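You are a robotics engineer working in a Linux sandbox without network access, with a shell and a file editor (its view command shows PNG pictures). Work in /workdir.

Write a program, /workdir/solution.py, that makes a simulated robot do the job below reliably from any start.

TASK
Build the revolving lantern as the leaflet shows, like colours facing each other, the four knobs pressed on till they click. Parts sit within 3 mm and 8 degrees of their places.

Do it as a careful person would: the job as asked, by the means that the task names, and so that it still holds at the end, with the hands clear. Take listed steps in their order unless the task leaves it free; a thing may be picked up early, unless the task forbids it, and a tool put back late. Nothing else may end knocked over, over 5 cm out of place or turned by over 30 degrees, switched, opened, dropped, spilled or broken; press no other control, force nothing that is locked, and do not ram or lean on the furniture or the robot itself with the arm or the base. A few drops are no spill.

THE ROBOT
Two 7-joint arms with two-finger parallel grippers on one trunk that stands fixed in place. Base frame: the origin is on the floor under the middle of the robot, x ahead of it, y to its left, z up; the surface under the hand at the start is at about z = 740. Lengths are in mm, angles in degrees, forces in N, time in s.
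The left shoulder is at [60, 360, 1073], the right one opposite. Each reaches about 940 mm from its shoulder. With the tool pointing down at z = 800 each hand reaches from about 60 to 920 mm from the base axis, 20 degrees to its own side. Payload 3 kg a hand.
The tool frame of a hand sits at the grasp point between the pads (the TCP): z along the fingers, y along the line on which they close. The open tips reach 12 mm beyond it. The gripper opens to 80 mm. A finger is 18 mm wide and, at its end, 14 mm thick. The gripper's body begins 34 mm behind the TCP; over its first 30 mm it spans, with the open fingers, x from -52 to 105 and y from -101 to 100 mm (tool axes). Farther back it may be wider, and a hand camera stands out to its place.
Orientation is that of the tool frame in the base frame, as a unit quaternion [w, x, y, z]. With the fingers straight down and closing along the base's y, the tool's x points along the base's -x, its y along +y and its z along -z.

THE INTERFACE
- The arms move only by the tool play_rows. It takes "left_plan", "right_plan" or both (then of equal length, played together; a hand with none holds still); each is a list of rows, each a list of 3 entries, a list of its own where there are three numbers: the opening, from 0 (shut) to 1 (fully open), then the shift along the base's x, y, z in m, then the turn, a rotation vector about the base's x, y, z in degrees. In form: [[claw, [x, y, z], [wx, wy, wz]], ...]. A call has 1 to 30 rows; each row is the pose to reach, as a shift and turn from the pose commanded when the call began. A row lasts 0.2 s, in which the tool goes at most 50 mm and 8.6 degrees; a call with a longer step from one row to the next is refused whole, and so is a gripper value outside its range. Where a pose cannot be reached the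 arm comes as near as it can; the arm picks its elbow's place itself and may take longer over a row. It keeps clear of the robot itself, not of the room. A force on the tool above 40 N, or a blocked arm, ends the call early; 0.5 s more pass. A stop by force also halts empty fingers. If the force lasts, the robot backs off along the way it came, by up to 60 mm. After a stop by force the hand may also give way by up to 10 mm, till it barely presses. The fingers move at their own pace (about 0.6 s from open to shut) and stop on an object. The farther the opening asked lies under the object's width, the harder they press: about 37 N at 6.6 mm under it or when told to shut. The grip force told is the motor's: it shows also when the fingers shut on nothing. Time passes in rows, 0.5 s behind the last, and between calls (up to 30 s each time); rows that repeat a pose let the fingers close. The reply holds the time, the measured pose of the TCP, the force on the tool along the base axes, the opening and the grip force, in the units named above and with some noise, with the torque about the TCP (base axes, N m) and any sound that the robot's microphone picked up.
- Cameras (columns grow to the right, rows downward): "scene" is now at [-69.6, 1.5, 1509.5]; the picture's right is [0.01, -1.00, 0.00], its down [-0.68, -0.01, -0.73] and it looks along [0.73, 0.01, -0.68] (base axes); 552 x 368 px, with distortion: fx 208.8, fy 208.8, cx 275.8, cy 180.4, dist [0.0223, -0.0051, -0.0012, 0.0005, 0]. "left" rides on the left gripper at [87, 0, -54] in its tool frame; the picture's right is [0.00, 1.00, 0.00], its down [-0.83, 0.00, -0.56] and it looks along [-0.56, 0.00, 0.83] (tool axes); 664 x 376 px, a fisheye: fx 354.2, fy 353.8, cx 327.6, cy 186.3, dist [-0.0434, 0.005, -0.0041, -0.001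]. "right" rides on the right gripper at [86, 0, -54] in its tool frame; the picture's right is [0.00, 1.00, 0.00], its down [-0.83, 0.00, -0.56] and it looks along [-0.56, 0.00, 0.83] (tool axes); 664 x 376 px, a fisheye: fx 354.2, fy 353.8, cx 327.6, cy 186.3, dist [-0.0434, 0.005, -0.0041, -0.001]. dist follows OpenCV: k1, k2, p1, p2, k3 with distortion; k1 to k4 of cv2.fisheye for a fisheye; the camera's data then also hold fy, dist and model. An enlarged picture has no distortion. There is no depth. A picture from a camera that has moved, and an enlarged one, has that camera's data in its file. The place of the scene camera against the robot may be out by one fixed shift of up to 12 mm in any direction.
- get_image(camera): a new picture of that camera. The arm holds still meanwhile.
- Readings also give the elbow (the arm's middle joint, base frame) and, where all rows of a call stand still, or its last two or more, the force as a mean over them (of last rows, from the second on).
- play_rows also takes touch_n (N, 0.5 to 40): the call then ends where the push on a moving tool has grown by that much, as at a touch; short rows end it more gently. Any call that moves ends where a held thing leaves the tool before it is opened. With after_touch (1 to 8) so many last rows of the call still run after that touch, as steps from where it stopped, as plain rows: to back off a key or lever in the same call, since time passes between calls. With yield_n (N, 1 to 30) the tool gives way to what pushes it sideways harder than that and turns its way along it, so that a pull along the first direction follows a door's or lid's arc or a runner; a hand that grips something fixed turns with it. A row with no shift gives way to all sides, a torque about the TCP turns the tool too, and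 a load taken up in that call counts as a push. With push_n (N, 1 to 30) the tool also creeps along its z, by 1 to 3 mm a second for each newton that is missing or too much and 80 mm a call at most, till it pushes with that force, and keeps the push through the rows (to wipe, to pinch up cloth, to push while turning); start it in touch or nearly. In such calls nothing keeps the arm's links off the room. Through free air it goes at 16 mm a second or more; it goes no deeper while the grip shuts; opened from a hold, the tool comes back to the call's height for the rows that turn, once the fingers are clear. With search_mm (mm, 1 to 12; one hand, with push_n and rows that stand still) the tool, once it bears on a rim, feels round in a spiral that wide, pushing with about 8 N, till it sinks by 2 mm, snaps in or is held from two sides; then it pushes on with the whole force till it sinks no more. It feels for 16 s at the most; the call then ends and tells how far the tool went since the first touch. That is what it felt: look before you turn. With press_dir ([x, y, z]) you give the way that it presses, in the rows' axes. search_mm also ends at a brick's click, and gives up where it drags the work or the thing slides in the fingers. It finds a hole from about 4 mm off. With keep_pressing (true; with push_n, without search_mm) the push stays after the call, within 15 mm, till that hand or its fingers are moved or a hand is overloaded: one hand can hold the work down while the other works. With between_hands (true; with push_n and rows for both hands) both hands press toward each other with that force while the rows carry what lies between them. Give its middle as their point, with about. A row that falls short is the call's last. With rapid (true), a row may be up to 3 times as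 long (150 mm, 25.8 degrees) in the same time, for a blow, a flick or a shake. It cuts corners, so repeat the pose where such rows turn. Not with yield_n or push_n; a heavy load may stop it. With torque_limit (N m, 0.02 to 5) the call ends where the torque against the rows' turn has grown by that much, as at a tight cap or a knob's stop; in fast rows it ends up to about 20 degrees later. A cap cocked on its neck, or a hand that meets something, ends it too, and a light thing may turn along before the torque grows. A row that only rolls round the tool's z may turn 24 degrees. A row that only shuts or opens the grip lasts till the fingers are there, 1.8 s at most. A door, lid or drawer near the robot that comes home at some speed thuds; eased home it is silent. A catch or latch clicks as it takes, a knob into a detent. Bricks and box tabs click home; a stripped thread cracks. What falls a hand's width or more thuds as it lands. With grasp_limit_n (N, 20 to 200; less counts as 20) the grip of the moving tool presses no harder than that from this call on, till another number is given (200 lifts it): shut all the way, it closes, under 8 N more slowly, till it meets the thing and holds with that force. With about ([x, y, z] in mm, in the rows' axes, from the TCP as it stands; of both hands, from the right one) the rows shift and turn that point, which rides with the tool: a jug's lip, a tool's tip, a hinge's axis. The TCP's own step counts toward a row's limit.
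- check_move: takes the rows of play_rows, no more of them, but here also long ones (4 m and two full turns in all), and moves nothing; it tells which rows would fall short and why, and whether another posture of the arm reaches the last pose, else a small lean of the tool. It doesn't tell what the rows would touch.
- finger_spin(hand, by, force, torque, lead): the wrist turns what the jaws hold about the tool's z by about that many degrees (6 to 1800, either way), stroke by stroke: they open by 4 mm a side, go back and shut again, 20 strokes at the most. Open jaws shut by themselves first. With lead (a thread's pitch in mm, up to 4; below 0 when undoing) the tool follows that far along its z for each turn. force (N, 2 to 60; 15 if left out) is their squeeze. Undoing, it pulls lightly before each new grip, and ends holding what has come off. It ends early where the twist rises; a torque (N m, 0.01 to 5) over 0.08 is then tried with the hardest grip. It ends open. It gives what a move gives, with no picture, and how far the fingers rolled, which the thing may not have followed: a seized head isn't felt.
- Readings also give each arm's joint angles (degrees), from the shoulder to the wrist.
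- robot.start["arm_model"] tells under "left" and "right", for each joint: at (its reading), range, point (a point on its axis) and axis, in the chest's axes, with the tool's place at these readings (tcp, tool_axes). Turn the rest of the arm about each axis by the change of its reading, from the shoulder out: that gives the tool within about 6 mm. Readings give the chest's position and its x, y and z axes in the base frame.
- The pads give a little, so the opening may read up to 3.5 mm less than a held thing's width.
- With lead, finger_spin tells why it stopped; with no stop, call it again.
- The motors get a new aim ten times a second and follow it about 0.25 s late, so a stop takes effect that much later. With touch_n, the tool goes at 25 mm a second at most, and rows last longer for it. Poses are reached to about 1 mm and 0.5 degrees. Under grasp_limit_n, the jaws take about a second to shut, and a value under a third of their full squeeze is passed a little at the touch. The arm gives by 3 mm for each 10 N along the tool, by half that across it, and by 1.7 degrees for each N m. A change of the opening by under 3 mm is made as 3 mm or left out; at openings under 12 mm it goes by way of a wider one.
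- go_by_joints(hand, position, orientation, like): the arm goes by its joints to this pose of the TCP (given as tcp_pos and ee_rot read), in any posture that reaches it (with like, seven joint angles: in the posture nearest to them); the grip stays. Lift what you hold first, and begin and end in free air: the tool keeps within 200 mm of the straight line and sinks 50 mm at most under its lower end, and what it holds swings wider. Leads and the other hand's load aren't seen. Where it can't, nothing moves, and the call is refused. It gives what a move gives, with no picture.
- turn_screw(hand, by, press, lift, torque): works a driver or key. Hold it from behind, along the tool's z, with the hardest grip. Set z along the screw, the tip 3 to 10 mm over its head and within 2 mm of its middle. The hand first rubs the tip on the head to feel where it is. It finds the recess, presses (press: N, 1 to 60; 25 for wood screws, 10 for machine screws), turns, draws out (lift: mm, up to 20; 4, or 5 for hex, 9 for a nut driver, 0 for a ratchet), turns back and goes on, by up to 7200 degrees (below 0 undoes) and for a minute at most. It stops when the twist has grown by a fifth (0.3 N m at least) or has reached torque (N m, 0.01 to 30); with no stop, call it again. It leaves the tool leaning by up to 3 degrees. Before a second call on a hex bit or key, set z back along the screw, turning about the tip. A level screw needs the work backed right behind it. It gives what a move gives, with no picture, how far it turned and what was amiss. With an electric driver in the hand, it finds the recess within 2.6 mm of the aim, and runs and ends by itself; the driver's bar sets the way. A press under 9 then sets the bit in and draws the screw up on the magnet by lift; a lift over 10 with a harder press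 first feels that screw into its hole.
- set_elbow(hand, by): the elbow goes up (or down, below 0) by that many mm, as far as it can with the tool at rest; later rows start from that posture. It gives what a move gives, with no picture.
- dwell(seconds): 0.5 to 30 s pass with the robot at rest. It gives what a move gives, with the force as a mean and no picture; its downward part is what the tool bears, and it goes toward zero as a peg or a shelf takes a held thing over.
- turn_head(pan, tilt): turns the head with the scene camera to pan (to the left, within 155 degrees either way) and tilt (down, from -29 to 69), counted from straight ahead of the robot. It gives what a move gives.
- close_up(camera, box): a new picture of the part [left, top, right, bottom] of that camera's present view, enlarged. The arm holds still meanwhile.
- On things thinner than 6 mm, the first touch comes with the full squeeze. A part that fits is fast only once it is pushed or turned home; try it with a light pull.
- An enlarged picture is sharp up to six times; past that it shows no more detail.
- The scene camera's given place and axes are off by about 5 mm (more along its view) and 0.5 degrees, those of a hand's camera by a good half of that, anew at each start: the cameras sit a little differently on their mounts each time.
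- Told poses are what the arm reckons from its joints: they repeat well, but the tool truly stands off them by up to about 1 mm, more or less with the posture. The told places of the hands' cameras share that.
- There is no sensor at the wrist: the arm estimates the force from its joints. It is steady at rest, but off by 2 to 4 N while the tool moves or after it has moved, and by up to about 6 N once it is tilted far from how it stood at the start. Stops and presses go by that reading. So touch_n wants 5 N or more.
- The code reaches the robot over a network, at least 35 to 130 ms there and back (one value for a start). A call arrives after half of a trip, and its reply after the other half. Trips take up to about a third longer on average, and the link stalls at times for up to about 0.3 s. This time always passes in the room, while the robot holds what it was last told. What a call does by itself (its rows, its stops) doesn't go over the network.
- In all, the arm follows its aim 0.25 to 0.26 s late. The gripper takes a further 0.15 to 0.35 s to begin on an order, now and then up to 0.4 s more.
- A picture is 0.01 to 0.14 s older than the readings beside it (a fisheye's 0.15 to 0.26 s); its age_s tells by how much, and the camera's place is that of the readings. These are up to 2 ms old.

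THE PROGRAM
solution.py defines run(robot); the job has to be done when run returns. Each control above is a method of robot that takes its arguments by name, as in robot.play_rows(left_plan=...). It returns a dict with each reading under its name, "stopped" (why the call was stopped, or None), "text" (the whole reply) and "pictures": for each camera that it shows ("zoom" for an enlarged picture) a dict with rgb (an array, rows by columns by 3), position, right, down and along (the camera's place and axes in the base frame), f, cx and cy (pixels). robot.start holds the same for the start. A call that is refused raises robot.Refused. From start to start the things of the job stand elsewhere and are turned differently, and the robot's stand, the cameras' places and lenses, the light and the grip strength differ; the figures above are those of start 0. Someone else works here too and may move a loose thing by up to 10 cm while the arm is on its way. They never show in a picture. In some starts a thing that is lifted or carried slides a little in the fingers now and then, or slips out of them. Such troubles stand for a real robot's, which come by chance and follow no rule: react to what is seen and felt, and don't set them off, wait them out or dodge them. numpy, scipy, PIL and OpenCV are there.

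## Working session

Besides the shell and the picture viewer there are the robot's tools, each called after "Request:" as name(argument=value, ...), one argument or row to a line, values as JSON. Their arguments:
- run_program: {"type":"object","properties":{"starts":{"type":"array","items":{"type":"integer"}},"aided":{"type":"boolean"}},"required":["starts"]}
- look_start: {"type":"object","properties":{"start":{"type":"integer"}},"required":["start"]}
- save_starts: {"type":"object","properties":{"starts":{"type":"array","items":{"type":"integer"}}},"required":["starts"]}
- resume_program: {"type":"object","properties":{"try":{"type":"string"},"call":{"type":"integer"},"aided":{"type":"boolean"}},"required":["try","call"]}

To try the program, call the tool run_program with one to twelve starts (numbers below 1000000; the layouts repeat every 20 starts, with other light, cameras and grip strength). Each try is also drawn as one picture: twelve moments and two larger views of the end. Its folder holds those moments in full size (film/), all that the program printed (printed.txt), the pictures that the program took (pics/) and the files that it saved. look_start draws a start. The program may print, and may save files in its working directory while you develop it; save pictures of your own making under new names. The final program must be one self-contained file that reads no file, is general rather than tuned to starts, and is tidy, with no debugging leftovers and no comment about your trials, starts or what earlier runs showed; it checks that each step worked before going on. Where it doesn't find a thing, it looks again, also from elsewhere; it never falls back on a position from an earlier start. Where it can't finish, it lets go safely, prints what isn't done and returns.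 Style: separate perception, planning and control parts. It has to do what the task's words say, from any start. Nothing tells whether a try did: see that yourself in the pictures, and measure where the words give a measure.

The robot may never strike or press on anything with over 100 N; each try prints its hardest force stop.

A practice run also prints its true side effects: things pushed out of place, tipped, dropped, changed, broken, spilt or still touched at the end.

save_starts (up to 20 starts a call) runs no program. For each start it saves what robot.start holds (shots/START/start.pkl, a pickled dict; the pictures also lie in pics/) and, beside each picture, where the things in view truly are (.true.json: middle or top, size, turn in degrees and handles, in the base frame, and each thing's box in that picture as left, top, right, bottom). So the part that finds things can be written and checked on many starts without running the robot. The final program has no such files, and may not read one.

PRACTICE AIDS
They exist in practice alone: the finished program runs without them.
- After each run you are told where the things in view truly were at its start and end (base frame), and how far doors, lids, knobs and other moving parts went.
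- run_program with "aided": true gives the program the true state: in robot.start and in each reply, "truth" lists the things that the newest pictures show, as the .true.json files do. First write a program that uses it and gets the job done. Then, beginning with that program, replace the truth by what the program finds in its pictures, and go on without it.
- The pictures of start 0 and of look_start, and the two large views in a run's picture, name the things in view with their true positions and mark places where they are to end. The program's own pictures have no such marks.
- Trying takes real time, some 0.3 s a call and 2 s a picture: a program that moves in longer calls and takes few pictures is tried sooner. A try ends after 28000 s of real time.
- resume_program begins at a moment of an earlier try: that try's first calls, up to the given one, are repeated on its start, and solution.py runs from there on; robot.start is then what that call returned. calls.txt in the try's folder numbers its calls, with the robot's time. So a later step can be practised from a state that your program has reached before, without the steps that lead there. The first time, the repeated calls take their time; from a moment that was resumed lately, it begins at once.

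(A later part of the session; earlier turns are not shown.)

```bash
cd /workdir && cat src/c_vision.py src/d_survey.py
```

```text
# =============================================================================
# Perception: pictures, and fitting the parts' shapes to the edges in them
# =============================================================================

def tones(rgb):
    """Two hue features and a faint brightness feature of balanced colours."""
    total = rgb.sum(-1) + 0.08
    return np.stack([(rgb[..., 0] - rgb[..., 1]) / total, (rgb[..., 1] - rgb[..., 2]) / total,
                     0.06 * np.log(total)], -1)


MATERIAL_TONES = tones(np.array(MATERIAL_COLOURS))


class View:
    """An enlarged picture with balanced colours.

    `camera` has the axes right, down and along; `tool` is the hand that carried it; `blinds` are the hands in view.
    """

    def __init__(self, picture, gains):
        self.rgb = np.asarray(picture["rgb"], np.float32)[..., :3] * np.asarray(gains, np.float32) / 255
        self.told = camera_pose(picture)
        self.camera = self.told
        self.focal, self.centre = picture["f"], np.array([picture["cx"], picture["cy"]])
        self.size = np.array(self.rgb.shape[1::-1])
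        self.tool, self.blinds = None, []

    @property
    def eye(self):
        return self.camera[:3, 3]

    def project(self, points):
        local = moved(inverse(self.camera), points)
        return self.centre + self.focal * local[..., :2] / np.maximum(local[..., 2:], 1.0)

    def depth(self, points):
        return (points - self.eye) @ self.camera[:3, 2]

    def rays(self, pixels):
        flat = (np.asarray(pixels, float) - self.centre) / self.focal
        return np.concatenate([flat, np.ones_like(flat[..., :1])], -1) @ self.camera[:3, :3].T

    def on_level(self, pixels, height):
        rays = self.rays(pixels)
        return self.eye + rays * (height - self.eye[2]) / np.minimum(rays[..., 2:], -1e-3)

    def shows(self, points, margin=0.0):
        pixels = self.project(points)
        return np.all((pixels >= margin) & (pixels <= self.size - 1 - margin), -1) & (self.depth(points) > 10)

    def colours(self, pixels):
        flat = np.asarray(pixels, np.float32).reshape(len(pixels), -1, 2)
        colours = cv2.remap(self.rgb, flat, None, cv2.INTER_LINEAR, borderMode=cv2.BORDER_REPLICATE)
        return colours.reshape(np.shape(pixels)[:-1] + (3,))


def camera_pose(picture):
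    axes = np.array([picture["right"], picture["down"], picture["along"]], float).T
    return pose(picture["position"], axes=Rotation.from_matrix(axes).as_matrix())


class Sight:
    """Casts rays from a view into a list of (mesh, pose)."""

    def __init__(self, view, bodies):
        self.view = view
        corners = np.concatenate([moved(at, mesh.corners)[mesh.triangles] for mesh, at in bodies])
        normals = np.concatenate([mesh.normals @ at[:3, :3].T for mesh, at in bodies])
        materials = np.concatenate([mesh.materials for mesh, _ in bodies])
        owners = np.concatenate([np.full(len(mesh.triangles), k) for k, (mesh, _) in enumerate(bodies)])
        pixels = view.project(corners)
        offsets = np.einsum("ij,ij->i", corners[:, 0] - view.eye, normals)
        keep = ((offsets < 0) & (view.depth(corners).max(1) > 5)
                & np.all((pixels.max(1) >= 0) & (pixels.min(1) <= view.size), -1))
        spokes = unit(corners[keep] - view.eye)
        self.walls = np.cross(spokes, np.roll(spokes, -1, axis=1)).transpose(1, 2, 0).astype(np.float32)
        self.offsets, self.normals = offsets[keep], normals[keep]
        self.materials, self.owners = materials[keep], owners[keep]

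    def cast(self, pixels):
        """Depth, material, normal and body of what each pixel shows; the table where nothing is hit."""
        rays = self.view.rays(pixels)
        count = len(rays)
        depth, material = np.full(count, 1e6), np.full(count, GREEN)
        normal, owner = np.tile(UP, (count, 1)), np.full(count, -1)
        ray, face = np.nonzero(np.all(rays.astype(np.float32) @ self.walls <= 0, axis=0))
        reach = self.offsets[face] / np.minimum(np.einsum("ij,ij->i", rays[ray], self.normals[face]), -1e-9)
        order = np.argsort(-reach)
        ray, face = ray[order], face[order]
        depth[ray], material[ray] = reach[order], self.materials[face]
        normal[ray], owner[ray] = self.normals[face], self.owners[face]
        return depth, material, normal, owner


class Outline:
    """Points on the edges of a mesh that a view should show, each with the change of tone across it."""

    def __init__(self, view, mesh, at, others=(), count=450):
        self.view = view
        edge, share = self._spread(view, mesh, at, count)
        ends = mesh.corners[mesh.edges[edge]]
        local = ends[:, 0] + share[:, None] * (ends[:, 1] - ends[:, 0])
        points = moved(at, local)
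        pixels = view.project(points)
        along = unit(view.project(moved(at, local + 0.1 * unit(ends[:, 1] - ends[:, 0]))) - pixels)
        across = np.c_[-along[:, 1], along[:, 0]]
        sight = Sight(view, [(mesh, at), *others, *view.blinds])
        _, near_material, near_normal, near_owner = sight.cast(pixels - 1.2 * across)
        _, far_material, far_normal, far_owner = sight.cast(pixels + 1.2 * across)
        visible = (sight.cast(pixels)[0] > view.depth(points) - 1.0) & ((near_owner == 0) | (far_owner == 0))
        for side in (-7, 7):
            visible &= sight.cast(pixels + side * across)[1] != BLACK
        contrast = MATERIAL_TONES[far_material] - MATERIAL_TONES[near_material]
        coloured = (np.linalg.norm(contrast, axis=1) > 0.07) & (near_material != STEEL) & (far_material != STEEL)
        shaded = (near_material != far_material) | (np.einsum("ij,ij->i", near_normal, far_normal) < 0.7)
        keep = visible & (coloured | shaded) & view.shows(points, 6)
        self.edge, self.share = edge[keep], share[keep]
        self.local, self.pixels = local[keep], pixels[keep]
        self.along, self.across = along[keep], across[keep]
        self.contrast, self.coloured = contrast[keep], coloured[keep]
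        self.points = points[keep]
        self.scale = view.focal / view.depth(self.points)

    @staticmethod
    def _spread(view, mesh, at, count):
        """Evenly spaced places on the silhouette and on the sharp edges that face the camera."""
        ends = mesh.corners[mesh.edges]
        normals = mesh.normals[mesh.edge_faces]
        facing = np.einsum("ikj,ij->ik", normals, moved(inverse(at), view.eye) - ends[:, 0]) > 0
        sharp = np.einsum("ij,ij->i", normals[:, 0], normals[:, 1]) < 0.7
        sharp |= mesh.edge_faces[:, 0] == mesh.edge_faces[:, 1]
        chosen = np.flatnonzero((facing[:, 0] != facing[:, 1]) | (sharp & facing[:, 0]))
        pixels = np.clip(view.project(moved(at, ends[chosen])), -view.size, 2 * view.size)
        lengths = np.linalg.norm(pixels[:, 1] - pixels[:, 0], axis=1) + 1e-6
        marks = np.cumsum(lengths)
        places = np.arange(2.0, marks[-1], max(3.0, marks[-1] / (2 * count)))
        which = np.searchsorted(marks, places)
        return chosen[which], 1 - (marks[which] - places) / lengths[which]

    def __len__(self):
        return len(self.pixels)

    def scan(self, reach):
        """Measures, out to `reach` mm across every point, how much the picture looks like its edge."""
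        half = int(np.clip(reach * self.scale.max(), 4, 160)) + 4
        self.offsets = np.arange(-half, half + 1.0)
        self.reach = np.clip(reach * self.scale, 3, half - 4)
        grid = (self.pixels[:, None, None] + self.offsets[:, None, None] * self.across[:, None, None]
                + np.arange(-2.0, 3)[:, None] * self.along[:, None, None])
        colours = self.view.colours(grid).mean(2)
        change = ndimage.gaussian_filter1d(tones(colours), 1.3, axis=1, order=1) * 4.5
        size = np.linalg.norm(self.contrast, axis=1)[:, None]
        by_hue = np.einsum("ijk,ik->ij", change, unit(self.contrast)) / np.maximum(size, 0.07)
        by_shade = np.linalg.norm(change * [1, 1, 3], axis=2) / 0.1
        self.response = np.where(self.coloured[:, None], by_hue, by_shade).clip(0)
        self.slope = np.linalg.norm(ndimage.gaussian_filter1d(colours, 1.0, axis=1, order=1), axis=2)
        return self

    def matches(self):
        """Where each edge was found, in pixels, and how far that is to be trusted."""
        rows = np.arange(len(self))
        peak = self.response >= ndimage.maximum_filter1d(self.response, 3, axis=1)
        away = np.abs(self.offsets) / self.reach[:, None]
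        merit = np.where(peak & (away <= 1), np.minimum(self.response, 0.8) * (1 - 0.6 * away), 0)
        best = merit.argmax(1).clip(2, len(self.offsets) - 3)
        trust = np.where(merit.max(1) > 0, np.clip((self.response[rows, best] - 0.2) / 0.3, 0, 1), 0)
        best = best - 1 + self.slope[rows[:, None], best[:, None] + [-1, 0, 1]].argmax(1)
        before, here, after = (self.slope[rows, best + step] for step in (-1, 0, 1))
        finer = np.clip(0.5 * (after - before) / np.maximum(2 * here - before - after, 1e-6), -0.7, 0.7)
        found = self.pixels + (self.offsets[best] + finer)[:, None] * self.across
        return found, trust * np.where(self.coloured, 1.0, 0.4)

    def misses(self, at, found):
        return np.einsum("ij,ij->i", found - self.view.project(moved(at, self.local)), self.across)

    def levers(self, frame):
        """How many pixels each edge moves per mm and degree that the mesh moves in `frame`."""
        view = self.view
        slant = np.einsum("ij,ij->i", self.across, (self.pixels - view.centre) / view.focal)
        push = self.scale[:, None] * np.c_[self.across, -slant] @ view.camera[:3, :3].T
        moment = np.radians(np.cross(self.points - frame[:3, 3], push))
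        return np.c_[push @ frame[:3, :3], moment @ frame[:3, :3]]


def firm_weights(outline, misses, trust, tolerance):
    """Least-squares weights that ignore edges found farther off than about `tolerance` mm."""
    limit = np.maximum(tolerance * outline.scale, 1.0)
    noise = np.hypot(0.5, 0.05 * outline.scale)
    return trust / (1 + (misses / limit) ** 2) ** 2 / noise ** 2 * min(1.0, 40 / len(outline))


@dataclass
class Fit:
    at: np.ndarray
    support: float
    covariance: np.ndarray


def best_twist(outlines, frame, spread, generator):
    """Searches the motions within `spread` for the one that lays the most edges on strong responses."""
    levers = [outline.levers(frame) for outline in outlines]
    centres, width = np.zeros((1, 6)), spread.copy()
    for _ in range(5):
        twists = np.concatenate([centres, centres[generator.integers(len(centres), size=700)]
                                 + generator.normal(size=(700, 6)) * width])
        scores = -0.004 * np.sum((twists / spread) ** 2, axis=1)
        for outline, lever in zip(outlines, levers):
            blur = max(0.3 * np.median(np.linalg.norm(lever * width, axis=1)), 0.6)
            weight = np.where(outline.coloured, 1.0, 0.3)
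            merit = ndimage.maximum_filter1d(np.minimum(outline.response, 0.7), 2 * int(blur) + 1, axis=1)
            merit = ndimage.gaussian_filter1d(merit, blur / 2, axis=1) * (weight / weight.sum())[:, None]
            columns = np.rint(twists @ lever.T - outline.offsets[0]).astype(int).clip(0, len(outline.offsets) - 1)
            scores += merit[np.arange(len(outline)), columns].sum(1) / len(outlines)
        centres, width = twists[np.argsort(-scores)[:25]], width * 0.5
    return centres[0]


def fit_pose(views, mesh, guess, spread, frame=None, others=()):
    """Fits a mesh to the views. `spread` tells how far it may have moved along and about `frame`'s axes."""
    frame = pose(guess[:3, 3]) if frame is None else frame
    spread = np.maximum(np.array(spread, float), 1e-3)
    leeway = max(spread[:3].max(), np.radians(spread[3:].max()) * mesh.radius)
    twist, information, support = np.zeros(6), np.diag(spread ** -2.0), 0.0
    generator = np.random.default_rng(0)

    def placed():
        return frame @ small_motion(twist) @ inverse(frame) @ guess

    def scanned(reach):
        outlines = [Outline(view, mesh, placed(), others) for view in views]
        return [outline.scan(reach) for outline in outlines if len(outline) >= 12]

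    share = 1.0
    while share == 1.0 or share * leeway > 1.5:
        outlines = scanned(3 * leeway * share)
        if not outlines:
            return Fit(guess, 0.0, np.diag(spread ** 2))
        twist += best_twist(outlines, frame @ small_motion(twist), spread * share, generator)
        share *= 0.3
    for reach in (1.6, 0.9, 0.6):
        outlines = scanned(reach)
        if not outlines:
            return Fit(guess, 0.0, np.diag(spread ** 2))
        matches = [outline.matches() for outline in outlines]
        levers = [outline.levers(frame @ small_motion(twist)) for outline in outlines]
        for _ in range(4):
            information, pull, agreed = np.diag(spread ** -2.0), -twist / spread ** 2, []
            for outline, (found, trust), lever in zip(outlines, matches, levers):
                misses = outline.misses(placed(), found)
                weights = firm_weights(outline, misses, trust, 0.4 * reach)
                information += lever.T @ (weights[:, None] * lever)
                pull += lever.T @ (weights * misses)
                close = np.abs(misses) < np.maximum(0.7 * outline.scale, 1.3)
                agreed.append((close & (trust > 0.1))[outline.coloured])
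            twist += np.linalg.solve(information, pull)
        agreed = np.concatenate(agreed)
        support = agreed.sum() / max(len(agreed), 20)
    return Fit(placed(), float(support), np.linalg.inv(information))


# =============================================================================
# Perception: finding things on the table by their colours and sizes
# =============================================================================

FAMILIES = ((GREEN,), (RED,), (WOOD, BRASS, BROWN, YELLOW), (WHITE, STEEL, BLACK, DARK))
FAMILY_OF = np.array([[material in family for family in FAMILIES].index(True) for material in range(DARK + 1)])


def table_gains(pictures):
    """The gains that give the table top, the commonest greenish colour in the pictures, its known colour."""
    colours = np.concatenate([np.asarray(picture["rgb"], float)[::4, ::4, :3].reshape(-1, 3) for picture in pictures])
    colours = colours[colours[:, 1] > np.maximum(colours[:, 0], 30)]
    greenness = (2 * colours[:, 1] - colours[:, 0] - colours[:, 2]) / colours.sum(1)
    typical = np.median(colours[greenness > np.median(greenness)], axis=0)
    hues = tones(colours / 255)[:, :2]
    for _ in range(3):
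        typical = np.median(colours[np.linalg.norm(hues - tones(typical / 255)[:2], axis=1) < 0.03], axis=0)
    return np.array(MATERIAL_COLOURS[GREEN]) / (typical / 255)


def family_shares(rgb):
    """How much each colour belongs to each family of materials."""
    apart = np.sum((tones(rgb)[..., None, :2] - MATERIAL_TONES[:, :2]) ** 2, axis=-1) / (2 * 0.03 ** 2)
    apart = np.stack([apart[..., list(family)].min(-1) for family in FAMILIES], -1)
    likely = np.exp(apart.min(-1, keepdims=True) - apart)
    return (likely / likely.sum(-1, keepdims=True)).astype(np.float32)


class Probes:
    """Points spread over the surface of a mesh as it rests on the table, and the hull of its bulky pieces."""

    def __init__(self, mesh, rest, count=260):
        generator = np.random.default_rng(0)
        corners = moved(rest, mesh.corners)
        triangles, normals = corners[mesh.triangles], mesh.normals @ rest[:3, :3].T
        areas = np.linalg.norm(np.cross(*(triangles[:, 1:] - triangles[:, :1]).transpose(1, 0, 2)), axis=1)
        areas = np.cumsum(areas * (normals[:, 2] > -0.5))
        faces = generator.permutation(np.searchsorted(areas, (np.arange(count) + 0.5) / count * areas[-1]))
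        self.points = np.einsum("ij,ijk->ik", generator.dirichlet((1, 1, 1), count), triangles[faces])
        self.normals, self.families = normals[faces], FAMILY_OF[mesh.materials[faces]]
        bulk = triangles[mesh.materials != STEEL].reshape(-1, 3)
        self.hull = bulk[np.unique((bulk @ generator.normal(size=(3, 60))).argmax(0))]


class Chart:
    """Pictures taken from one place, laid flat on the table top."""

    CELL, LOW, HIGH = 2.0, np.array([470.0, -600.0]), np.array([1230.0, 700.0])
    AROUND = np.array([(np.cos(a), np.sin(a)) for a in np.arange(12) * np.pi / 6]).T

    def __init__(self, views):
        self.views, self.eye, self.known = views, views[0].eye, []
        xs, ys = (np.arange(low, high, self.CELL) for low, high in zip(self.LOW, self.HIGH))
        grid = np.stack(np.meshgrid(xs, ys, [TABLE_Z], indexing="ij"), -1)[:, :, 0]
        rgb, self.open = np.zeros(grid.shape), np.zeros(grid.shape[:2], np.uint8)
        for view in views:
            shown = view.shows(grid)
            rgb[shown], self.open[shown] = view.colours(view.project(grid))[shown], 1
        self.shares = family_shares(rgb)
        self.layers = {}

    def cells(self, points):
        flat = self.eye[:2] + (points[..., :2] - self.eye[:2]) * (
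            (self.eye[2] - TABLE_Z) / np.maximum(self.eye[2] - points[..., 2:], 1.0))
        return (flat - self.LOW) / self.CELL

    def explain(self, mesh, at):
        """Takes what a known thing covers out of the search."""
        self.known.append((mesh, at))
        self.layers = {}
        for rings, _ in mesh.pieces:
            outline = cv2.convexHull(np.rint(self.cells(moved(at, rings))[..., ::-1]).astype(np.int32).reshape(-1, 2))
            cv2.fillConvexPoly(self.open, outline, 0)
            cv2.polylines(self.open, [outline], True, 0, 4)

    def _evidence(self, blur):
        """One layer for each family, and a last one for anything but table."""
        if blur not in self.layers:
            anything = 1 - self.shares[..., :1]
            layers = np.concatenate([1 - anything, (anything + self.shares[..., 1:]) / 2, anything], -1)
            layers[self.open == 0] = (0.4, 0.4, 0.4, 0.4, 0.0)
            layers = cv2.GaussianBlur(layers, (0, 0), blur / self.CELL)
            self.layers[blur] = np.pad(layers, ((1, 1), (1, 1), (0, 0)))
        return self.layers[blur]

    def _scores(self, evidence, probes, places, count):
        """For places (x, y, yaw): the share of the mesh that shows its colours, less what spills over its outline."""
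        def read(cells, layer):
            index = np.clip(np.rint(cells) + 1, 0, np.array(evidence.shape[:2]) - 1).astype(int)
            return evidence[index[..., 0], index[..., 1], layer]

        axes = turn(np.outer(places[:, 2], UP)).transpose(0, 2, 1)
        origins = np.c_[places[:, :2], np.full(len(places), TABLE_Z)][:, None]
        toward = unit(self.eye - origins) @ axes.transpose(0, 2, 1)
        weights = np.maximum(toward[:, 0] @ probes.normals[:count].T, 0)
        covered = read(self.cells(probes.points[:count] @ axes + origins), probes.families[:count])
        hull = self.cells(probes.hull @ axes + origins)
        rim = np.take_along_axis(hull, (hull @ self.AROUND).argmax(1)[..., None], 1) + self.AROUND.T * 7 / self.CELL
        rim = np.concatenate([rim, (rim + np.roll(rim, 1, axis=1)) / 2], 1)
        return np.sum(weights * covered, 1) / weights.sum(1) - 0.6 * read(rim, -1).mean(1)

    def search(self, mesh, low, high, rest=np.eye(4)):
        """The pose, between these bounds on (x, y, yaw), where the colours suit the mesh best, and its score."""
        probes, generator = Probes(mesh, rest), np.random.default_rng(0)
        step = np.clip(mesh.radius / 6, 5, 16)
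        width = np.array([step, step, np.degrees(1.5 * step / mesh.radius)])
        places = np.stack(np.meshgrid(*map(np.arange, low, np.add(high, 1e-3), width)), -1).reshape(-1, 3)
        scores = np.concatenate([self._scores(self._evidence(step / 3), probes, some, 60)
                                 for some in np.array_split(places, len(places) // 2000 + 1)])
        for kept in (80, 40, 20, 8):
            places, width = places[np.argsort(-scores)[:kept]], width / 2
            places = np.concatenate([places, places[generator.integers(len(places), size=300)]
                                     + generator.normal(size=(300, 3)) * width]).clip(low, high)
            scores = self._scores(self._evidence(max(width[0] / 2, 1.0)), probes, places, None)
        x, y, yaw = places[scores.argmax()]
        return pose((x, y, TABLE_Z), yaw) @ rest, float(scores.max())

    def find(self, mesh, low, high, rest=np.eye(4)):
        """Searches by colour in narrow ranges of yaw and lets the edges decide. Gives a pose, or None."""
        cuts = np.linspace(low[2], high[2], max(int((high[2] - low[2]) / 20), 1) + 1)
        guesses = [self.search(mesh, (*low[:2], start), (*high[:2], end), rest) for start, end in zip(cuts, cuts[1:])]
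        least = max(0.5, max(score for _, score in guesses) - 0.15)
        spread = (6, 6, 3, 0, 0, 6 if high[2] > low[2] else 0)
        fits = [(fit_pose(self.views, mesh, at, spread, others=self.known), score)
                for at, score in guesses if score >= least]
        fit, score = max(fits, key=lambda pair: pair[0].support + pair[1], default=(None, 0))
        if not fit or fit.support < 0.28 or fit.support + score < 1.0:
            return None
        ray = fit.at[:3, 3] - self.eye
        return shifted(fit.at, ray * (TABLE_Z + rest[2, 3] - fit.at[2, 3]) / ray[2])
```

```bash
cd /workdir && cat src/e_cameras.py src/g_control.py
```

```text
# =============================================================================
# Perception: the cameras, their errors, and the measurements the job asks for
# =============================================================================

def told_tool(reading, side):
    w, x, y, z = reading[side + "_ee_rot"]
    return pose(reading[side + "_tcp_pos"], axes=Rotation.from_quat([x, y, z, w]).as_matrix())


class Camera:
    """One of the robot's cameras; `error` leads from its told pose to its true one."""

    def __init__(self, robot, name):
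        self.robot, self.name = robot, name
        self.lens = robot.start["pictures"][name]
        self.size = np.array(np.shape(self.lens["rgb"])[1::-1])
        self.error, self.gains = np.eye(4), None

    def _close_ups(self, boxes):
        pictures = [self.robot.close_up(camera=self.name, box=np.ravel(box).tolist())["pictures"]["zoom"]
                    for box in boxes]
        if self.gains is None:
            self.gains = table_gains(pictures)
        views = [View(picture, self.gains) for picture in pictures]
        for view in views:
            view.camera = view.told @ self.error
        return views


class HeadCamera(Camera):
    PAN, TILT = 4, 42
    WORK_AREA = np.array([(x, y, z) for x, z in ((480, TABLE_Z), (1000, 900)) for y in (-430, 540)])

    def __init__(self, robot):
        super().__init__(robot, "scene")
        robot.turn_head(pan=self.PAN, tilt=self.TILT)
        view = View(robot.get_image(camera="scene")["pictures"]["scene"], (1, 1, 1))
        corners = view.project(self.WORK_AREA).clip(2, self.size - 2)
        (left, top), (right, bottom) = corners.min(0), corners.max(0)
        middle = (left + right) / 2
        self.boxes = [(left, top, middle + 2, bottom), (middle - 2, top, right, bottom)]

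    def views(self):
        return self._close_ups(self.boxes)

    def calibrate(self, base_at):
        """Corrects the camera's pose by where the bare base seems to stand; tells whether that worked."""
        views, (x, y), yaw = self.views(), base_at[:2, 3], yaw_of(base_at)
        seen = Chart(views).find(BASE.mesh, (x - 50, y - 50, yaw - 5), (x + 50, y + 50, yaw + 5))
        if seen is None:
            return False
        camera = shifted(views[0].camera, base_at[:3, 3] - seen[:3, 3])
        for view in views:
            view.camera = camera
        fit = fit_pose(views, BASE.mesh, base_at, (4, 4, 8, 0.2, 0.2, 0.4), frame=camera)
        self.error = inverse(views[0].told) @ base_at @ inverse(fit.at) @ camera
        return True


class HandCamera(Camera):
    def __init__(self, robot, side):
        super().__init__(robot, side)
        self.mount = inverse(told_tool(robot.start, side)) @ camera_pose(self.lens)

    def view(self, tool, points, border=12.0):
        """An enlarged picture of these points, with `border` mm around them, from the hand as it stands."""
        local = moved(inverse(tool @ self.mount @ self.error), points)
        angles = np.arctan2(np.linalg.norm(local[:, :2], axis=1), local[:, 2]).clip(0, 1.2)
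        radii = angles * np.polyval(np.r_[self.lens["dist"][::-1], 1], angles ** 2)
        pixels = (self.lens["cx"], self.lens["cy"]) + self.lens["f"] * radii[:, None] * unit(local[:, :2])
        pad = border * self.lens["f"] / np.linalg.norm(local, axis=1).mean()
        low, high = (pixels.min(0) - pad).clip(0, self.size), (pixels.max(0) + pad).clip(0, self.size)
        half = np.minimum(max((high - low).max(), 60), self.size) / 2
        centre = np.clip((low + high) / 2, half, self.size - half)
        view, = self._close_ups([(centre - half, centre + half)])
        view.tool = view.told @ inverse(self.mount)
        return view

    def calibrate(self, views, fits):
        """Finds the camera's error from fits of the base in several views; gives the base's true pose, or None."""
        arm_noise = np.diag([0.35] * 3 + [0.05] * 3) ** 2
        whiteners = [np.linalg.cholesky(np.linalg.inv(fit.covariance + arm_noise)).T for fit in fits]

        def base_at(values):
            return pose(values[6:9], values[9])

        def misfits(values):
            seen = [view.camera @ inverse(view.told @ small_motion(values[:6])) @ base_at(values) for view in views]
            return np.concatenate([values[:3] / 3, values[3:6] / 0.4, [(values[8] - TABLE_Z) / 0.3]] + [
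                whitener @ offset_between(at, fit.at) for whitener, at, fit in zip(whiteners, seen, fits)])

        first = np.r_[np.zeros(6), fits[0].at[:3, 3], yaw_of(fits[0].at)]
        values = optimize.least_squares(misfits, first, loss="soft_l1", f_scale=2.0).x
        if np.abs(misfits(values)).max() > 7:
            return None
        self.error = small_motion(values[:6])
        return base_at(values)


SEARCH_LOW, SEARCH_HIGH = (505, -500), (1000, 600)


def search_for(chart, bench, thing, nearby=False):
    """The pose of a thing, near where it last stood or anywhere in the chart, or None."""
    if thing.kind is LEAFLET:
        at, score = chart.search(LEAFLET_FOOT, (860, -250, -30), (1160, 250, 30))
        return at if score > 0.4 else None
    mesh, place, yaw = bench.laden(thing), thing.at[:2, 3], yaw_of(thing.at)
    if nearby and not place.any():
        return None
    if nearby:
        swing = 5 if thing.kind.period else 0
        return chart.find(mesh, (*place - 22, yaw - swing), (*place + 22, yaw + swing))
    swing = thing.kind.period / 2 if mesh is thing.kind.mesh else 60
    return chart.find(mesh, (*SEARCH_LOW, yaw - swing), (*SEARCH_HIGH, yaw + swing))


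def find_lost(views, bench):
    """Finds what it can of the lost things: where they last stood, or else anywhere in the views."""
    chart = Chart(views)
    for blind in views[0].blinds:
        chart.explain(*blind)
    for thing in bench.on_table():
        if not thing.lost:
            chart.explain(bench.laden(thing), thing.at)
    for nearby in (True, False):
        for thing in bench.missing():
            at = search_for(chart, bench, thing, nearby)
            if at is not None:
                bench.relocate(thing, at)
                chart.explain(bench.laden(thing), at)


def fit_loose(view, bench, part):
    """Fits a part that stands on the table or in its rack, near where it is believed to be."""
    lean = 1.0 if part.rack else 0.0
    spread = np.array([3, 3, 0, lean, lean / 2, 2 if part.kind.period else 0])
    others = bench.bodies(part)
    fits = [fit_pose([view], part.kind.mesh, part.at, scale * spread + (0, 0, 0.7, 0, 0, 0), part.at, others)
            for scale in (1, 3)]
    fit = fits[1] if fits[1].support > fits[0].support + 0.08 else fits[0]
    fit.at[2, 3] = part.at[2, 3]
    return fit


def fit_held(views, bench, kind, tool, held):
    """Fits a part between the fingers; unless it is just as believed, it may have slid down or swung round."""
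    frame = pose(tool[:3, 3], axes=held[:3, :3]) @ pose(yaw=kind.grip_yaw)
    twist, others = 1.0 if kind.period else 0, bench.bodies()
    best = fit_pose(views, kind.mesh, held, (1.5, 1.5, 1.5, 1.2, 1.2, twist), frame, others)
    to_beat = best.support + 0.08
    for drop, swing in ((0, 0), (8, 0), (18, 0), (0, 12), (0, -12), (0, 24), (0, -24), (0, 36), (0, -36)):
        if best.support > 0.8 or (swing and best.support > 0.65):
            break
        guess = frame @ small_motion(np.array([0, 0, -drop, 0, swing, 0])) @ inverse(frame) @ held
        fit = fit_pose(views, kind.mesh, guess, (6, 1.5, 5, 1.2, 4, twist), frame, others)
        if fit.support > to_beat:
            best, to_beat = fit, fit.support
    return best


def fit_lantern(views, bench, spread):
    """Fits the base, with the posts and the top that are on it, as one body."""
    firm = [part for part in bench.built if part.kind in (POST, TOP)]
    others = bench.surroundings() + [(part.kind.mesh, bench.base.at @ part.at)
                                     for part in bench.built if part not in firm]
    mesh = joined([(BASE.mesh, pose())] + [part.body for part in firm])
    return fit_pose(views, mesh, bench.base.at, spread, frame=raised(bench.base.at, 80), others=others)


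def anchor(view, bench):
    """Nudges a view's camera so that it shows the lantern where that is believed to stand; gives the support."""
    fit = fit_lantern([view], bench, (0.8, 0.8, 0.8, 0.12, 0.12, 0.12))
    if fit.support > 0.4:
        view.camera = bench.base.at @ inverse(fit.at) @ view.camera
    return fit.support


def redness(view, bench, panel):
    """Of the panel's coloured field that the view shows: how much is red, and how many points that rests on."""
    field = np.array([(x, 0, z) for x in np.linspace(-42, 42, 15) for z in np.linspace(16, 100, 15)])
    points = moved(panel.at, field)
    pixels = view.project(points[view.shows(points, 3)])
    _, material, _, owner = Sight(view, [(RED_PANEL.mesh, panel.at), *bench.bodies(panel), *view.blinds]).cast(pixels)
    pixels = pixels[(owner == 0) & (material == RED)]
    if not len(pixels):
        return 0.5, 0
    _, red, yellow, _ = family_shares(view.colours(pixels)).sum(0)
    return red / max(red + yellow, 1e-6), len(pixels)


# =============================================================================
# Control: one arm's moves
# =============================================================================

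class Setback(Exception):
    """A step did not work; it may be tried again."""


class Slip(Setback):
    """A part has left the fingers."""


def paced(path, step=36.0, swing=7.0):
    """Row poses along a path, starting and ending gently."""
    costs = [max(distance(a, b) / step, angle_between(a, b) / swing, 1e-6) for a, b in zip(path, path[1:])]
    marks = np.r_[0, np.cumsum(costs)]
    count = int(np.ceil(marks[-1] + 1))
    speeds = np.ones(count)
    speeds[[0, -1]] = 0.5
    places = np.interp(np.cumsum(speeds) / speeds.sum() * marks[-1], marks, np.arange(len(path)))
    pairs = [(min(int(place), len(path) - 2), place) for place in places]
    return [blend(path[k], path[k + 1], place - k) for k, place in pairs]


class Arm:
    """`tool` is the hand's measured pose; `aim` follows the commanded one, from which the rows are counted."""

    def __init__(self, robot, side):
        self.robot, self.side = robot, side
        self.model = ArmModel(robot.start, side)
        self.camera = HandCamera(robot, side)
        self.claw, self.clicks = 1.0, 0
        self.part, self.hold = None, None     # what it carries, and that part's pose in the tool frame
        self._note(robot.start)
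        self.aim = self.tool

    def _note(self, reply):
        self.tool = told_tool(reply, self.side)
        self.width = reply[self.side + "_grip_width"]
        self.clicks += any(line.startswith("heard") and ("snap" in line or "click" in line)
                           for line in reply["text"].splitlines())

    def _follow(self, last, stopped):
        way = (last - self.aim)[:3, 3]
        share = (self.tool - self.aim)[:3, 3] @ way / max(way @ way, 1e-6) if stopped else 1.0
        aimed = blend(self.aim, last, share)
        agrees = distance(aimed, self.tool) < 2 and angle_between(aimed, self.tool) < 1
        self.aim = blend(aimed, self.tool, 0.3) if agrees else self.tool

    def play(self, poses, **options):
        """Runs one row for each pose; gives the reason why it stopped early, or None."""
        while poses:
            batch = list(itertools.takewhile(lambda at: angle_between(self.aim, at) < 100, poses[:30]))
            rows = [[self.claw, ((at - self.aim)[:3, 3] / 1000).tolist(), turn_between(self.aim, at).tolist()]
                    for at in batch]
            reply = self.robot.play_rows(**{self.side + "_plan": rows}, **options)
            stopped, poses = reply["stopped"], poses[len(batch):]
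            self._note(reply)
            if poses and not stopped:
                self.aim = batch[-1]
            else:
                self._follow(batch[-1], stopped)
            if self.part and ("left the tool" in (stopped or "") or self.width < 0.4 * self.part.kind.width):
                raise Slip(f"the {self.part.kind.name} slipped out of the {self.side} hand")
            if stopped:
                return stopped
        return None

    def skin(self):
        """Points on the hand and its load, in the tool frame; the load may hang lower than believed."""
        carried = [moved(self.hold @ pose((0, 0, -drop)), mesh_skin(self.part.kind.mesh))
                   for drop in (0, SLIDE_ALLOWANCE) if self.part]
        return np.concatenate([HAND_SKIN, finger_skin(max(self.width, 80 * self.claw)), *carried])

    def aloft(self, relief, tool):
        """The pose straight above `tool` where the hand and its load are at the cruising level."""
        points = moved(tool, self.skin())
        return raised(tool, max(relief.climb(points), relief.lift(points, 6.0), 0))

    def travel(self, relief, target, rest=2):
        """Goes over everything on the table to a pose in free air."""
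        rows = paced(plan_route(self.model, relief, self.aim, target, self.skin()))
        stopped = self.play(rows + [target] * rest)
        if stopped or distance(self.tool, target) > 8:
            raise Setback(f"the {self.side} hand did not get through: {stopped or 'out of reach'}")

    def glide(self, target, step=20.0, rest=1):
        return self.play(paced([self.aim, target], step) + [target] * rest)

    def rise(self, height, step=20.0):
        return self.glide(raised(self.aim, height), step, rest=2)

    def lower(self, depth, careful=(), touch=7.0):
        """Goes straight down, slowly within the `careful` ranges of depth, and stops at a touch."""
        depths = [0.0]
        while depths[-1] < depth:
            ahead = min([start for start, end in careful if end > depths[-1]], default=depth) - depths[-1]
            depths.append(min(depths[-1] + np.clip(ahead, 1.5, 20), depth))
        return self.play([raised(self.aim, -down) for down in depths[1:]], touch_n=touch)

    def descend(self, target):
        """Goes over a pose and feels its way down to it."""
        height = self.aim[2, 3] - target[2, 3]
        if self.glide(raised(target, height)) or self.lower(self.aim[2, 3] - target[2, 3]):
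            self.rise(20)
            raise Setback(f"the {self.side} hand met something on its way down")

    def press(self, force):
        self.play([self.aim] * 10, push_n=force, press_dir=[0, 0, -1])

    def open(self, width):
        self.claw = min(width / 80, 1.0)
        self.play([self.aim])

    def shut(self, squeeze=200.0):
        self.claw = 0.0
        self.play([self.aim] * 2, grasp_limit_n=squeeze)

    def feels(self, width):
        return width - 3.8 < self.width < width + 2.5 and self.width > 1.0

    def blinds(self, own):
        """The hand and its load as they hide things from its own camera, or from another."""
        load = [(self.part.kind.mesh, self.tool @ self.hold)] if self.part else []
        return [(finger_mesh(self.width), self.tool)] + ([] if own else [(HAND, self.tool)]) + load
```

```bash
cd /workdir && cat src/f_planning.py
```

```text
# =============================================================================
# Planning: reach, clearance, grasps and paths
# =============================================================================

class ArmModel:
    """Kinematics of one arm, for many poses at once."""

    STRETCH_LIMIT = 42.0

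    def __init__(self, start, side):
        self.side, model = side, start["arm_model"][side]
        chest = pose(start["chest position"], axes=np.array(start["chest axes"], float).T)
        self.zero = np.array(model["at"], float)
        self.limits = np.array(model["range"], float)
        self.limits[3, 0] = self.STRETCH_LIMIT
        self.points = moved(chest, model["point"])
        self.axes = unit(np.array(model["axis"], float) @ chest[:3, :3].T)
        self.tool = chest @ pose(model["tcp"], axes=np.array(model["tool_axes"], float).T)
        self.shoulder = self.points[0]
        self.sense = np.sign(self.axes[0, 2])

    def forward(self, joints):
        """Tool positions and axes, and each joint's point and axis."""
        axes, shift = np.tile(np.eye(3), (len(joints), 1, 1)), np.zeros((len(joints), 3))
        points, directions = [], []
        for k in range(7):
            points.append(axes @ self.points[k] + shift)
            directions.append(axes @ self.axes[k])
            axes = axes @ turn(np.outer(joints[:, k] - self.zero[k], self.axes[k]))
            shift = points[-1] - axes @ self.points[k]
        return axes @ self.tool[:3, 3] + shift, axes @ self.tool[:3, :3], np.stack(points, 1), np.stack(directions, 1)

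    def bearing(self, tool):
        return np.degrees(np.arctan2(tool[1, 3] - self.shoulder[1], tool[0, 3] - self.shoulder[0]))

    def heading(self, tool):
        """The tool's yaw, counted the way round that the last joint can go."""
        middle = self.bearing(tool) - self.sense * self.limits[6].mean()
        return middle + wrapped(np.degrees(np.arctan2(-tool[0, 1], tool[1, 1])) - middle)

    def solve(self, tools):
        """Elbow-up postures for the tool poses, and the degrees left to the nearest joint limit."""
        tools = np.array(tools)
        bearings = np.array([self.bearing(tool) for tool in tools])
        rolls = bearings - np.array([self.heading(tool) for tool in tools])
        joints = np.tile([0.0, 25, 0, 105, 0, 50, 0], (len(tools), 1))
        joints[:, 0], joints[:, 6] = self.sense * bearings, self.sense * rolls
        low, high = self.limits.T
        for _ in range(30):
            position, axes, points, directions = self.forward(joints)
            twist = Rotation.from_matrix(tools[:, :3, :3] @ axes.transpose(0, 2, 1)).as_rotvec()
            error = np.concatenate([(tools[:, :3, 3] - position) / 300, twist], 1)
            rates = np.concatenate([np.cross(directions, position[:, None] - points) / 300, directions], 2)
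            wish = np.maximum(low + 30 - joints, 0) - np.maximum(joints - high + 30, 0)
            wish[:, 2] -= joints[:, 2] * 0.5
            wish = np.radians(wish) * 0.4
            rest = error - np.einsum("bjk,bj->bk", rates, wish)
            gram = rates.transpose(0, 2, 1) @ rates + 2e-4 * np.eye(6)
            step = np.degrees(wish + (rates @ np.linalg.solve(gram, rest[..., None]))[..., 0])
            joints = joints + step * np.minimum(1, 20 / np.abs(step).max(1, keepdims=True).clip(1e-9))
            joints[:, 3] = np.maximum(joints[:, 3], self.STRETCH_LIMIT - 10)
        spare = np.minimum(joints - low, high - joints).min(1)
        return joints, np.where(np.linalg.norm(error, axis=1) < 0.01, spare, -99.0)

    def forearm(self, joints):
        """Points along the underside of the wrist and forearm."""
        points = self.forward(joints)[2]
        elbow, wrist = points[:, 3], points[:, 5]
        line = wrist[:, None] + np.linspace(0, 0.5, 6)[:, None] * (elbow - wrist)[:, None]
        angles = np.arange(12) * np.pi / 6
        bowl = np.concatenate([np.c_[r * np.cos(angles), r * np.sin(angles), np.full(12, z)]
                               for r, z in ((25, -72), (55, -55), (75, -20))])
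        return (line[:, :, None] + bowl).reshape(len(joints), -1, 3)


def box_skin(low, high, step=6.0):
    ticks = [np.linspace(a, b, int((b - a) / step) + 2) for a, b in zip(low, high)]
    grid = np.stack(np.meshgrid(*ticks), -1).reshape(-1, 3)
    return grid[np.any(np.isclose(grid, low) | np.isclose(grid, high), axis=1)]


def tube_skin(radius, low, high, step=8.0):
    angles = np.linspace(0, 2 * np.pi, int(2 * np.pi * radius / step), endpoint=False)
    return np.array([(radius * np.cos(a), radius * np.sin(a), z) for a in angles for z in np.arange(low, high, step)])


HAND_SKIN = np.concatenate([
    box_skin((-19, -102, -70), (19, 102, -34)), box_skin((-23, -102, -126), (23, 104, -70), 8),
    box_skin((-52, -17, -80), (-19, 17, -42)), box_skin((76, -13, -78), (108, 13, -44)),
    box_skin((19, -6, -96), (80, 6, -70)), box_skin((-27, -92, -152), (27, -40, -110), 8),
    tube_skin(33, -108, -86), tube_skin(46, -240, -104)])


FINGER_TIP = 12.0


def finger_skin(width):
    finger = box_skin((-9.5, 0, -34), (9.5, 14.5, FINGER_TIP), 4)
    finger[:, 1] += width / 2 + np.interp(-finger[:, 2], (6, 23), (0, 11.5))
    return np.concatenate([finger, finger * (1, -1, 1)])


def mesh_skin(mesh, step=8.0):
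    return np.concatenate([box_skin(rings.min((0, 1)), rings.max((0, 1)) + 1e-3, step) for rings, _ in mesh.pieces])


class Relief:
    """The heights of everything on the table, widened by several margins.

    Above the level `cruise` a hand is safe even from things that somebody has moved.
    """

    CELL, ORIGIN, SHAPE = 1.5, np.array([300.0, -650.0]), (600, 900)
    MARGINS = (1.5, 3.0, 4.5, 6.0, 9.0, 12.0, 18.0)

    def __init__(self, bodies):
        heights = np.zeros(self.SHAPE, np.float32)
        pieces = [moved(at, rings).reshape(-1, 3) for mesh, at in bodies for rings, _ in mesh.pieces]
        for piece in sorted(pieces, key=lambda corners: corners[:, 2].max()):
            cells = np.rint((piece[:, 1::-1] - self.ORIGIN[::-1]) / self.CELL).astype(np.int32)
            cv2.fillConvexPoly(heights, cv2.convexHull(cells), float(piece[:, 2].max()))
        self.cruise = 9 + max(moved(at, mesh.corners)[:, 2].max() for mesh, at in bodies if mesh is not LEAFLET.mesh)
        self.layers = {}
        for margin in self.MARGINS:
            size = 2 * int(margin / self.CELL) + 1
            wider = cv2.dilate(heights, cv2.getStructuringElement(cv2.MORPH_ELLIPSE, (size, size)))
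            self.layers[margin] = np.maximum(wider + margin / 2, TABLE_Z + 1.0)

    def lift(self, points, margin):
        """How far each set of points has to rise to keep this margin."""
        cells = np.rint((points[..., :2] - self.ORIGIN) / self.CELL).astype(int).clip(0, np.array(self.SHAPE) - 1)
        return (self.layers[margin][cells[..., 0], cells[..., 1]] - points[..., 2]).max(-1)

    def climb(self, points):
        """How far each set of points has to rise to the cruising level."""
        return self.cruise - points[..., 2].min(-1)

    def clearance(self, points):
        return max([0.0] + list(itertools.takewhile(lambda margin: self.lift(points, margin) <= 0, self.MARGINS)))


def likenesses(kind, at):
    """The poses in which a part looks the same as at `at`."""
    return [at @ pose(yaw=angle) for angle in np.arange(0, 360, kind.period or 15)]


def grasp_of(kind, point, pitch):
    return pose(point, axes=tool_axes(kind.grip_yaw, pitch))


@dataclass
class Stance:
    """A tool pose, the part's pose that goes with it, and how comfortable it is (1 at best, below 0 unusable)."""
    tool: np.ndarray
    part: np.ndarray
    ease: float


def best_stance(model, relief, parts, grasp, opening, rise):
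    """Among equivalent poses of a part, the one where the hand has most room and reach, also `rise` mm higher."""
    skin = np.concatenate([HAND_SKIN, finger_skin(opening)])
    tools = [part @ grasp for part in parts]
    usable = [k for k, tool in enumerate(tools) if abs(tool[2, 1]) < 0.15 and tool[2, 2] < -0.45]
    best = Stance(tools[0], parts[0], -9.0)
    if not usable:
        return best
    joints, spare = model.solve([raised(tools[k], height) for height in (0, rise) for k in usable])
    for k, joint_spare, forearm in zip(usable, spare.reshape(2, -1).min(0), model.forearm(joints)):
        if joint_spare < 0:
            continue
        room = relief.clearance(np.concatenate([moved(tools[k], skin), forearm]))
        twist = abs(wrapped(model.heading(tools[k]) - model.bearing(tools[k])))
        ease = min((room - 2) / 7, joint_spare / 18, 1.0) - twist / 2000
        if ease > best.ease:
            best = Stance(tools[k], parts[k], ease)
    return best


@dataclass
class Transfer:
    """How one hand takes a part and sets it down: the tool in the part's frame, and the two stances."""
    side: str
    part: Thing
    grasp: np.ndarray
    pick: Stance
    place: Stance
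    ease: float


def transfers(model, relief, part, goal, rise):
    """Yields the ways for one arm to take a part to the goal, in the order of preference."""
    kind = part.kind
    for point, pitch in itertools.product(kind.grips, kind.pitches):
        grasp = grasp_of(kind, point, pitch)
        pick = best_stance(model, relief, likenesses(kind, part.at), grasp, kind.opening, 70)
        if pick.ease > 0:
            place = best_stance(model, relief, likenesses(kind, goal), grasp, kind.opening, rise)
            if place.ease > 0:
                yield Transfer(model.side, part, grasp, pick, place, min(pick.ease, place.ease))


def plan_transfer(models, bench, parts, goal, rise):
    """The first comfortable transfer of one of the parts to the goal, else the least cramped, else None."""
    best = None
    for part in sorted(parts, key=lambda part: distance(part.at, goal)):
        relief = Relief(bench.bodies(without=part))
        for model in sorted(models, key=lambda model: -model.shoulder[1] * (part.at[1, 3] + 0.3 * goal[1, 3] - 20)):
            for transfer in transfers(model, relief, part, goal, rise):
                best = transfer if best is None or transfer.ease > best.ease else best
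                if best.ease > 0.5:
                    return best
            if best and best.ease > 0.25:
                return best
    return best


def plan_step(models, bench):
    """A transfer for the leaflet's next step, or None."""
    kind, seat = STEPS[len(bench.built)]
    parts = [part for part in bench.loose if part.kind is kind]
    return plan_transfer(models, bench, parts, bench.base.at @ seat, kind.entry + 12)


def plan_relay(models, bench):
    """A transfer that stands a part on the table so that the next step can take it from there, or None."""
    kind, seat = STEPS[len(bench.built)]
    for part in [part for part in bench.loose if part.kind is kind and kind.stands]:
        midway = (part.at[:2, 3] + (bench.base.at @ seat)[:2, 3]) / 2 - (150, 0)
        for spot in itertools.islice(free_spots(bench, part, [], midway), 0, 24, 3):
            transfer = plan_transfer(models, bench, [part], spot, 30)
            if transfer and plan_step(models, bench.imagine(gone=[part], new=[Thing(kind, transfer.place.part)])):
                return transfer
    return None


def plan_route(model, relief, start, end, skin, steps=24):
    """Tool poses from start to end that pass over everything; `skin` is what the hand carries, in its frame."""
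    share = np.linspace(0, 1, steps + 1)
    headings = model.heading(start), model.heading(end)
    leans = [pose(axes=turn([0, 0, -heading]) @ at[:3, :3]) for heading, at in zip(headings, (start, end))]
    line = [pose(blend(start, end, s)[:3, 3], np.interp(s, (0, 1), headings)) @ blend(*leans, s) for s in share]
    from_ends = np.minimum(share, 1 - share) * (distance(start, end) + 2 * abs(headings[1] - headings[0]))
    margins = np.where(from_ends > 45, 18.0, 4.5)
    climbs = relief.climb(np.array([moved(at, skin) for at in line]))
    inward = unit((model.shoulder - line[steps // 2][:3, 3]) * (1, 1, 0))
    best = None
    for ramp, bow in ((1, 0), (70, 0), (70, 40), (100, 80), (200, 130), (400, 190)):
        path = [shifted(at, bow * np.sin(np.pi * s) * inward) for at, s in zip(line, share)]
        forearms = model.forearm(model.solve(path)[0])
        needs = [relief.lift(np.concatenate([moved(at, skin), forearm]), margin)
                 for at, forearm, margin in zip(path, forearms, margins)]
        needs = np.maximum(needs, climbs * np.minimum(from_ends / ramp, 1)).clip(0)
        path = [raised(at, lift) for at, lift in zip(path, arch_over(ndimage.maximum_filter1d(needs, 3)))]
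        spare = model.solve(path)[1].min()
        if best is None or spare > best[0]:
            best = spare, [start, *path, end]
        if spare > -4:
            break
    return best[1]


def arch_over(heights):
    """The lowest concave line that lies on or above the heights."""
    index, arch = np.arange(len(heights)), np.array(heights, float)
    for first, last in itertools.combinations(index, 2):
        chord = np.interp(index, (first, last), (heights[first], heights[last]), left=0, right=0)
        arch = np.maximum(arch, chord)
    return arch


def viewpoint(camera_mount, target, reach, heading, pitch, off_axis=34.0):
    """The tool pose from which the hand's camera sees the target `reach` mm away, `off_axis` from the tool's z."""
    axes = tool_axes(heading, pitch)
    sight = reach * np.array([-np.sin(np.radians(off_axis)), 0, np.cos(np.radians(off_axis))])
    return pose(target - axes @ (camera_mount[:3, 3] + sight), axes=axes)


def first_free(model, relief, tools, opening=80.0):
    """The first of these tool poses that the arm reaches with room to spare, or None."""
    joints, spare = model.solve(tools)
    skin = np.concatenate([HAND_SKIN, finger_skin(opening)])
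    for tool, joint_spare, forearm in zip(tools, spare, model.forearm(joints)):
        if joint_spare > 3 and relief.lift(np.concatenate([moved(tool, skin), forearm]), 18.0) <= 0:
            return tool
    return None


def footprint(mesh, at):
    """The outline, seen from above, of a thing."""
    return cv2.convexHull(moved(at, mesh.corners)[:, :2].astype(np.float32))[:, 0]


def gap_between(first, second):
    """How far apart two convex outlines are, at least; below 0 where they overlap."""
    sides = np.concatenate([outline - np.roll(outline, 1, axis=0) for outline in (first, second)])
    directions = unit(np.c_[sides[:, 1], -sides[:, 0]]).T
    a, b = first @ directions, second @ directions
    return float(np.maximum(a.min(0) - b.max(0), b.min(0) - a.max(0)).max())


def swept_by_base(start, end):
    corners = np.concatenate([footprint(BASE.mesh, blend(start, end, share)) for share in (0, 0.5, 1)])
    return cv2.convexHull(corners)[:, 0]


def reach_at_sites(models, bench, sites):
    """For each site of the base, the least joint degrees to spare in the remaining steps with posts and panels."""
    worst = np.full(len(sites), 90.0)
    for kind, seat in STEPS[len(bench.built):]:
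        if kind in (POST, *PANELS):
            model = models[0 if kind is POST else 1]
            grasp = grasp_of(kind, kind.grips[0], 25)
            tools = [at @ grasp for site in sites for at in likenesses(kind, raised(site @ seat, kind.entry + 10))]
            worst = np.minimum(worst, model.solve(tools)[1].reshape(len(sites), -1).max(1))
    return worst


def rehearse(models, bench):
    """The least ease with which the remaining posts and panels get from their racks to their seats."""
    worst = 1.0
    for kind, seat in STEPS[len(bench.built):]:
        used = [part for part in bench.loose if part.kind is kind][:1]
        if kind in (POST, *PANELS) and any(part.rack for part in used):
            transfer = plan_step(models, bench)
            if not transfer:
                return -1.0
            used, worst = [transfer.part], min(worst, transfer.ease)
        bench = bench.imagine(gone=used, built=[Thing(kind, seat)])
    return worst


def open_sites(bench):
    """(effort, site, things in the way) for the places where the base could be slid, the easiest first."""
    now = bench.base.at
    outlines = {thing: footprint(*thing.body) for thing in bench.fixtures + bench.loose if not thing.held}
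    gaps_now = {thing: gap_between(footprint(*bench.base.body), outline) for thing, outline in outlines.items()}
    options = [(0.0, now, [])]
    for dx, dy in itertools.product(range(-260, 101, 13), range(-195, 196, 13)):
        site = shifted(now, (dx, dy, 0))
        if 630 < site[0, 3] < 780 and abs(site[1, 3]) < 100 and np.hypot(dx, dy) > 20:
            swept, final = swept_by_base(now, site), footprint(BASE.mesh, site)
            in_way = [thing for thing, outline in outlines.items()
                      if gap_between(swept, outline) < min(10, gaps_now[thing] - 1)
                      or gap_between(final, outline) < (36 if thing.kind in (KNOB, LIGHT) else 18)]
            if all(thing.kind.stands and not thing.rack for thing in in_way):
                effort = np.hypot(dx, dy) / 80 + sum(0.5 if thing.kind is KNOB else 2.5 for thing in in_way)
                options.append((effort, site, in_way))
    return sorted(options, key=lambda option: option[0])


def plan_site(models, bench):
    """Where to build: a pose of the base within easy reach, near where it stands, and the things in its way."""
    options, tried = open_sites(bench), []
    for first in range(0, len(options), 20):
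        batch = options[first:first + 20]
        for (_, site, in_way), spare in zip(batch, reach_at_sites(models, bench, [option[1] for option in batch])):
            if spare > 9 and len(tried) < 10 and all(distance(site, other) > 20 for _, other, _ in tried):
                tried.append((rehearse(models, bench.imagine(site=site, gone=in_way)), site, in_way))
                if tried[-1][0] > 0.25:
                    return site, in_way
    return max(tried, key=lambda trial: trial[0], default=options[0])[1:]


def plan_slide(model, relief, bench, site):
    """A grasp for sliding the base, and its width: on the boss or the top's handle, else on a rod."""
    base, kinds = bench.base.at, [part.kind for part in bench.built]
    holds = [] if SPINDLE in kinds else [(BASE, pose())]
    holds += [(TOP, part.at) for part in bench.built if part.kind is TOP]
    handles = [(like @ grasp_of(kind, kind.grips[0], pitch), kind.width)
               for kind, at in holds for pitch in kind.pitches for like in likenesses(kind, at)]
    way = (inverse(base) @ site)[:3, 3]
    rods = sorted(corner_seats(ROD_TOP - 2), key=lambda rod: -rod[:3, 3] @ way)
    handles += [(rod @ pose(axes=tool_axes(model.bearing(base) - yaw_of(base), pitch)), 6.0)
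                for rod in rods[:3] for pitch in (20, 35) if TOP not in kinds]
    for grasp, width in handles:
        if best_stance(model, relief, [base], grasp, width + 10, 60).ease > 0 and model.solve([site @ grasp])[1] > 3:
            return grasp, width
    return None


def plan_press(models, relief, knob_at):
    """The side and the tool pose with which shut fingertips rest on the tip of a knob, or None."""
    for pitch in (0, 10, 20, 30):
        touch = lengthwise(grasp_of(KNOB, (0, 0, KNOB.height), pitch), -FINGER_TIP)
        stances = {model.side: best_stance(model, relief, likenesses(KNOB, raised(knob_at, 12)), touch, 0, 30)
                   for model in models}
        side = max(stances, key=lambda side: stances[side].ease)
        if stances[side].ease > 0.2:
            return side, raised(stances[side].tool, -12)
    return None


def free_spots(bench, part, keep_out, near):
    """Poses on the table, the nearest first, where a part can stand well clear of everything else."""
    outlines = [footprint(*body) for body in bench.bodies(part)] + list(keep_out)
    spots = [pose((x, y, TABLE_Z), yaw_of(part.at) if part.kind is TOP else 0) for x in range(540, 760, 20) for y in range(-420, 480, 20)]
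    spots.sort(key=lambda spot: np.linalg.norm(spot[:2, 3] - near))
    for spot in spots:
        outline = footprint(part.kind.mesh, spot)
        if outline[:, 0].min() > 525 and all(gap_between(outline, other) > 38 for other in outlines):
            yield spot
```

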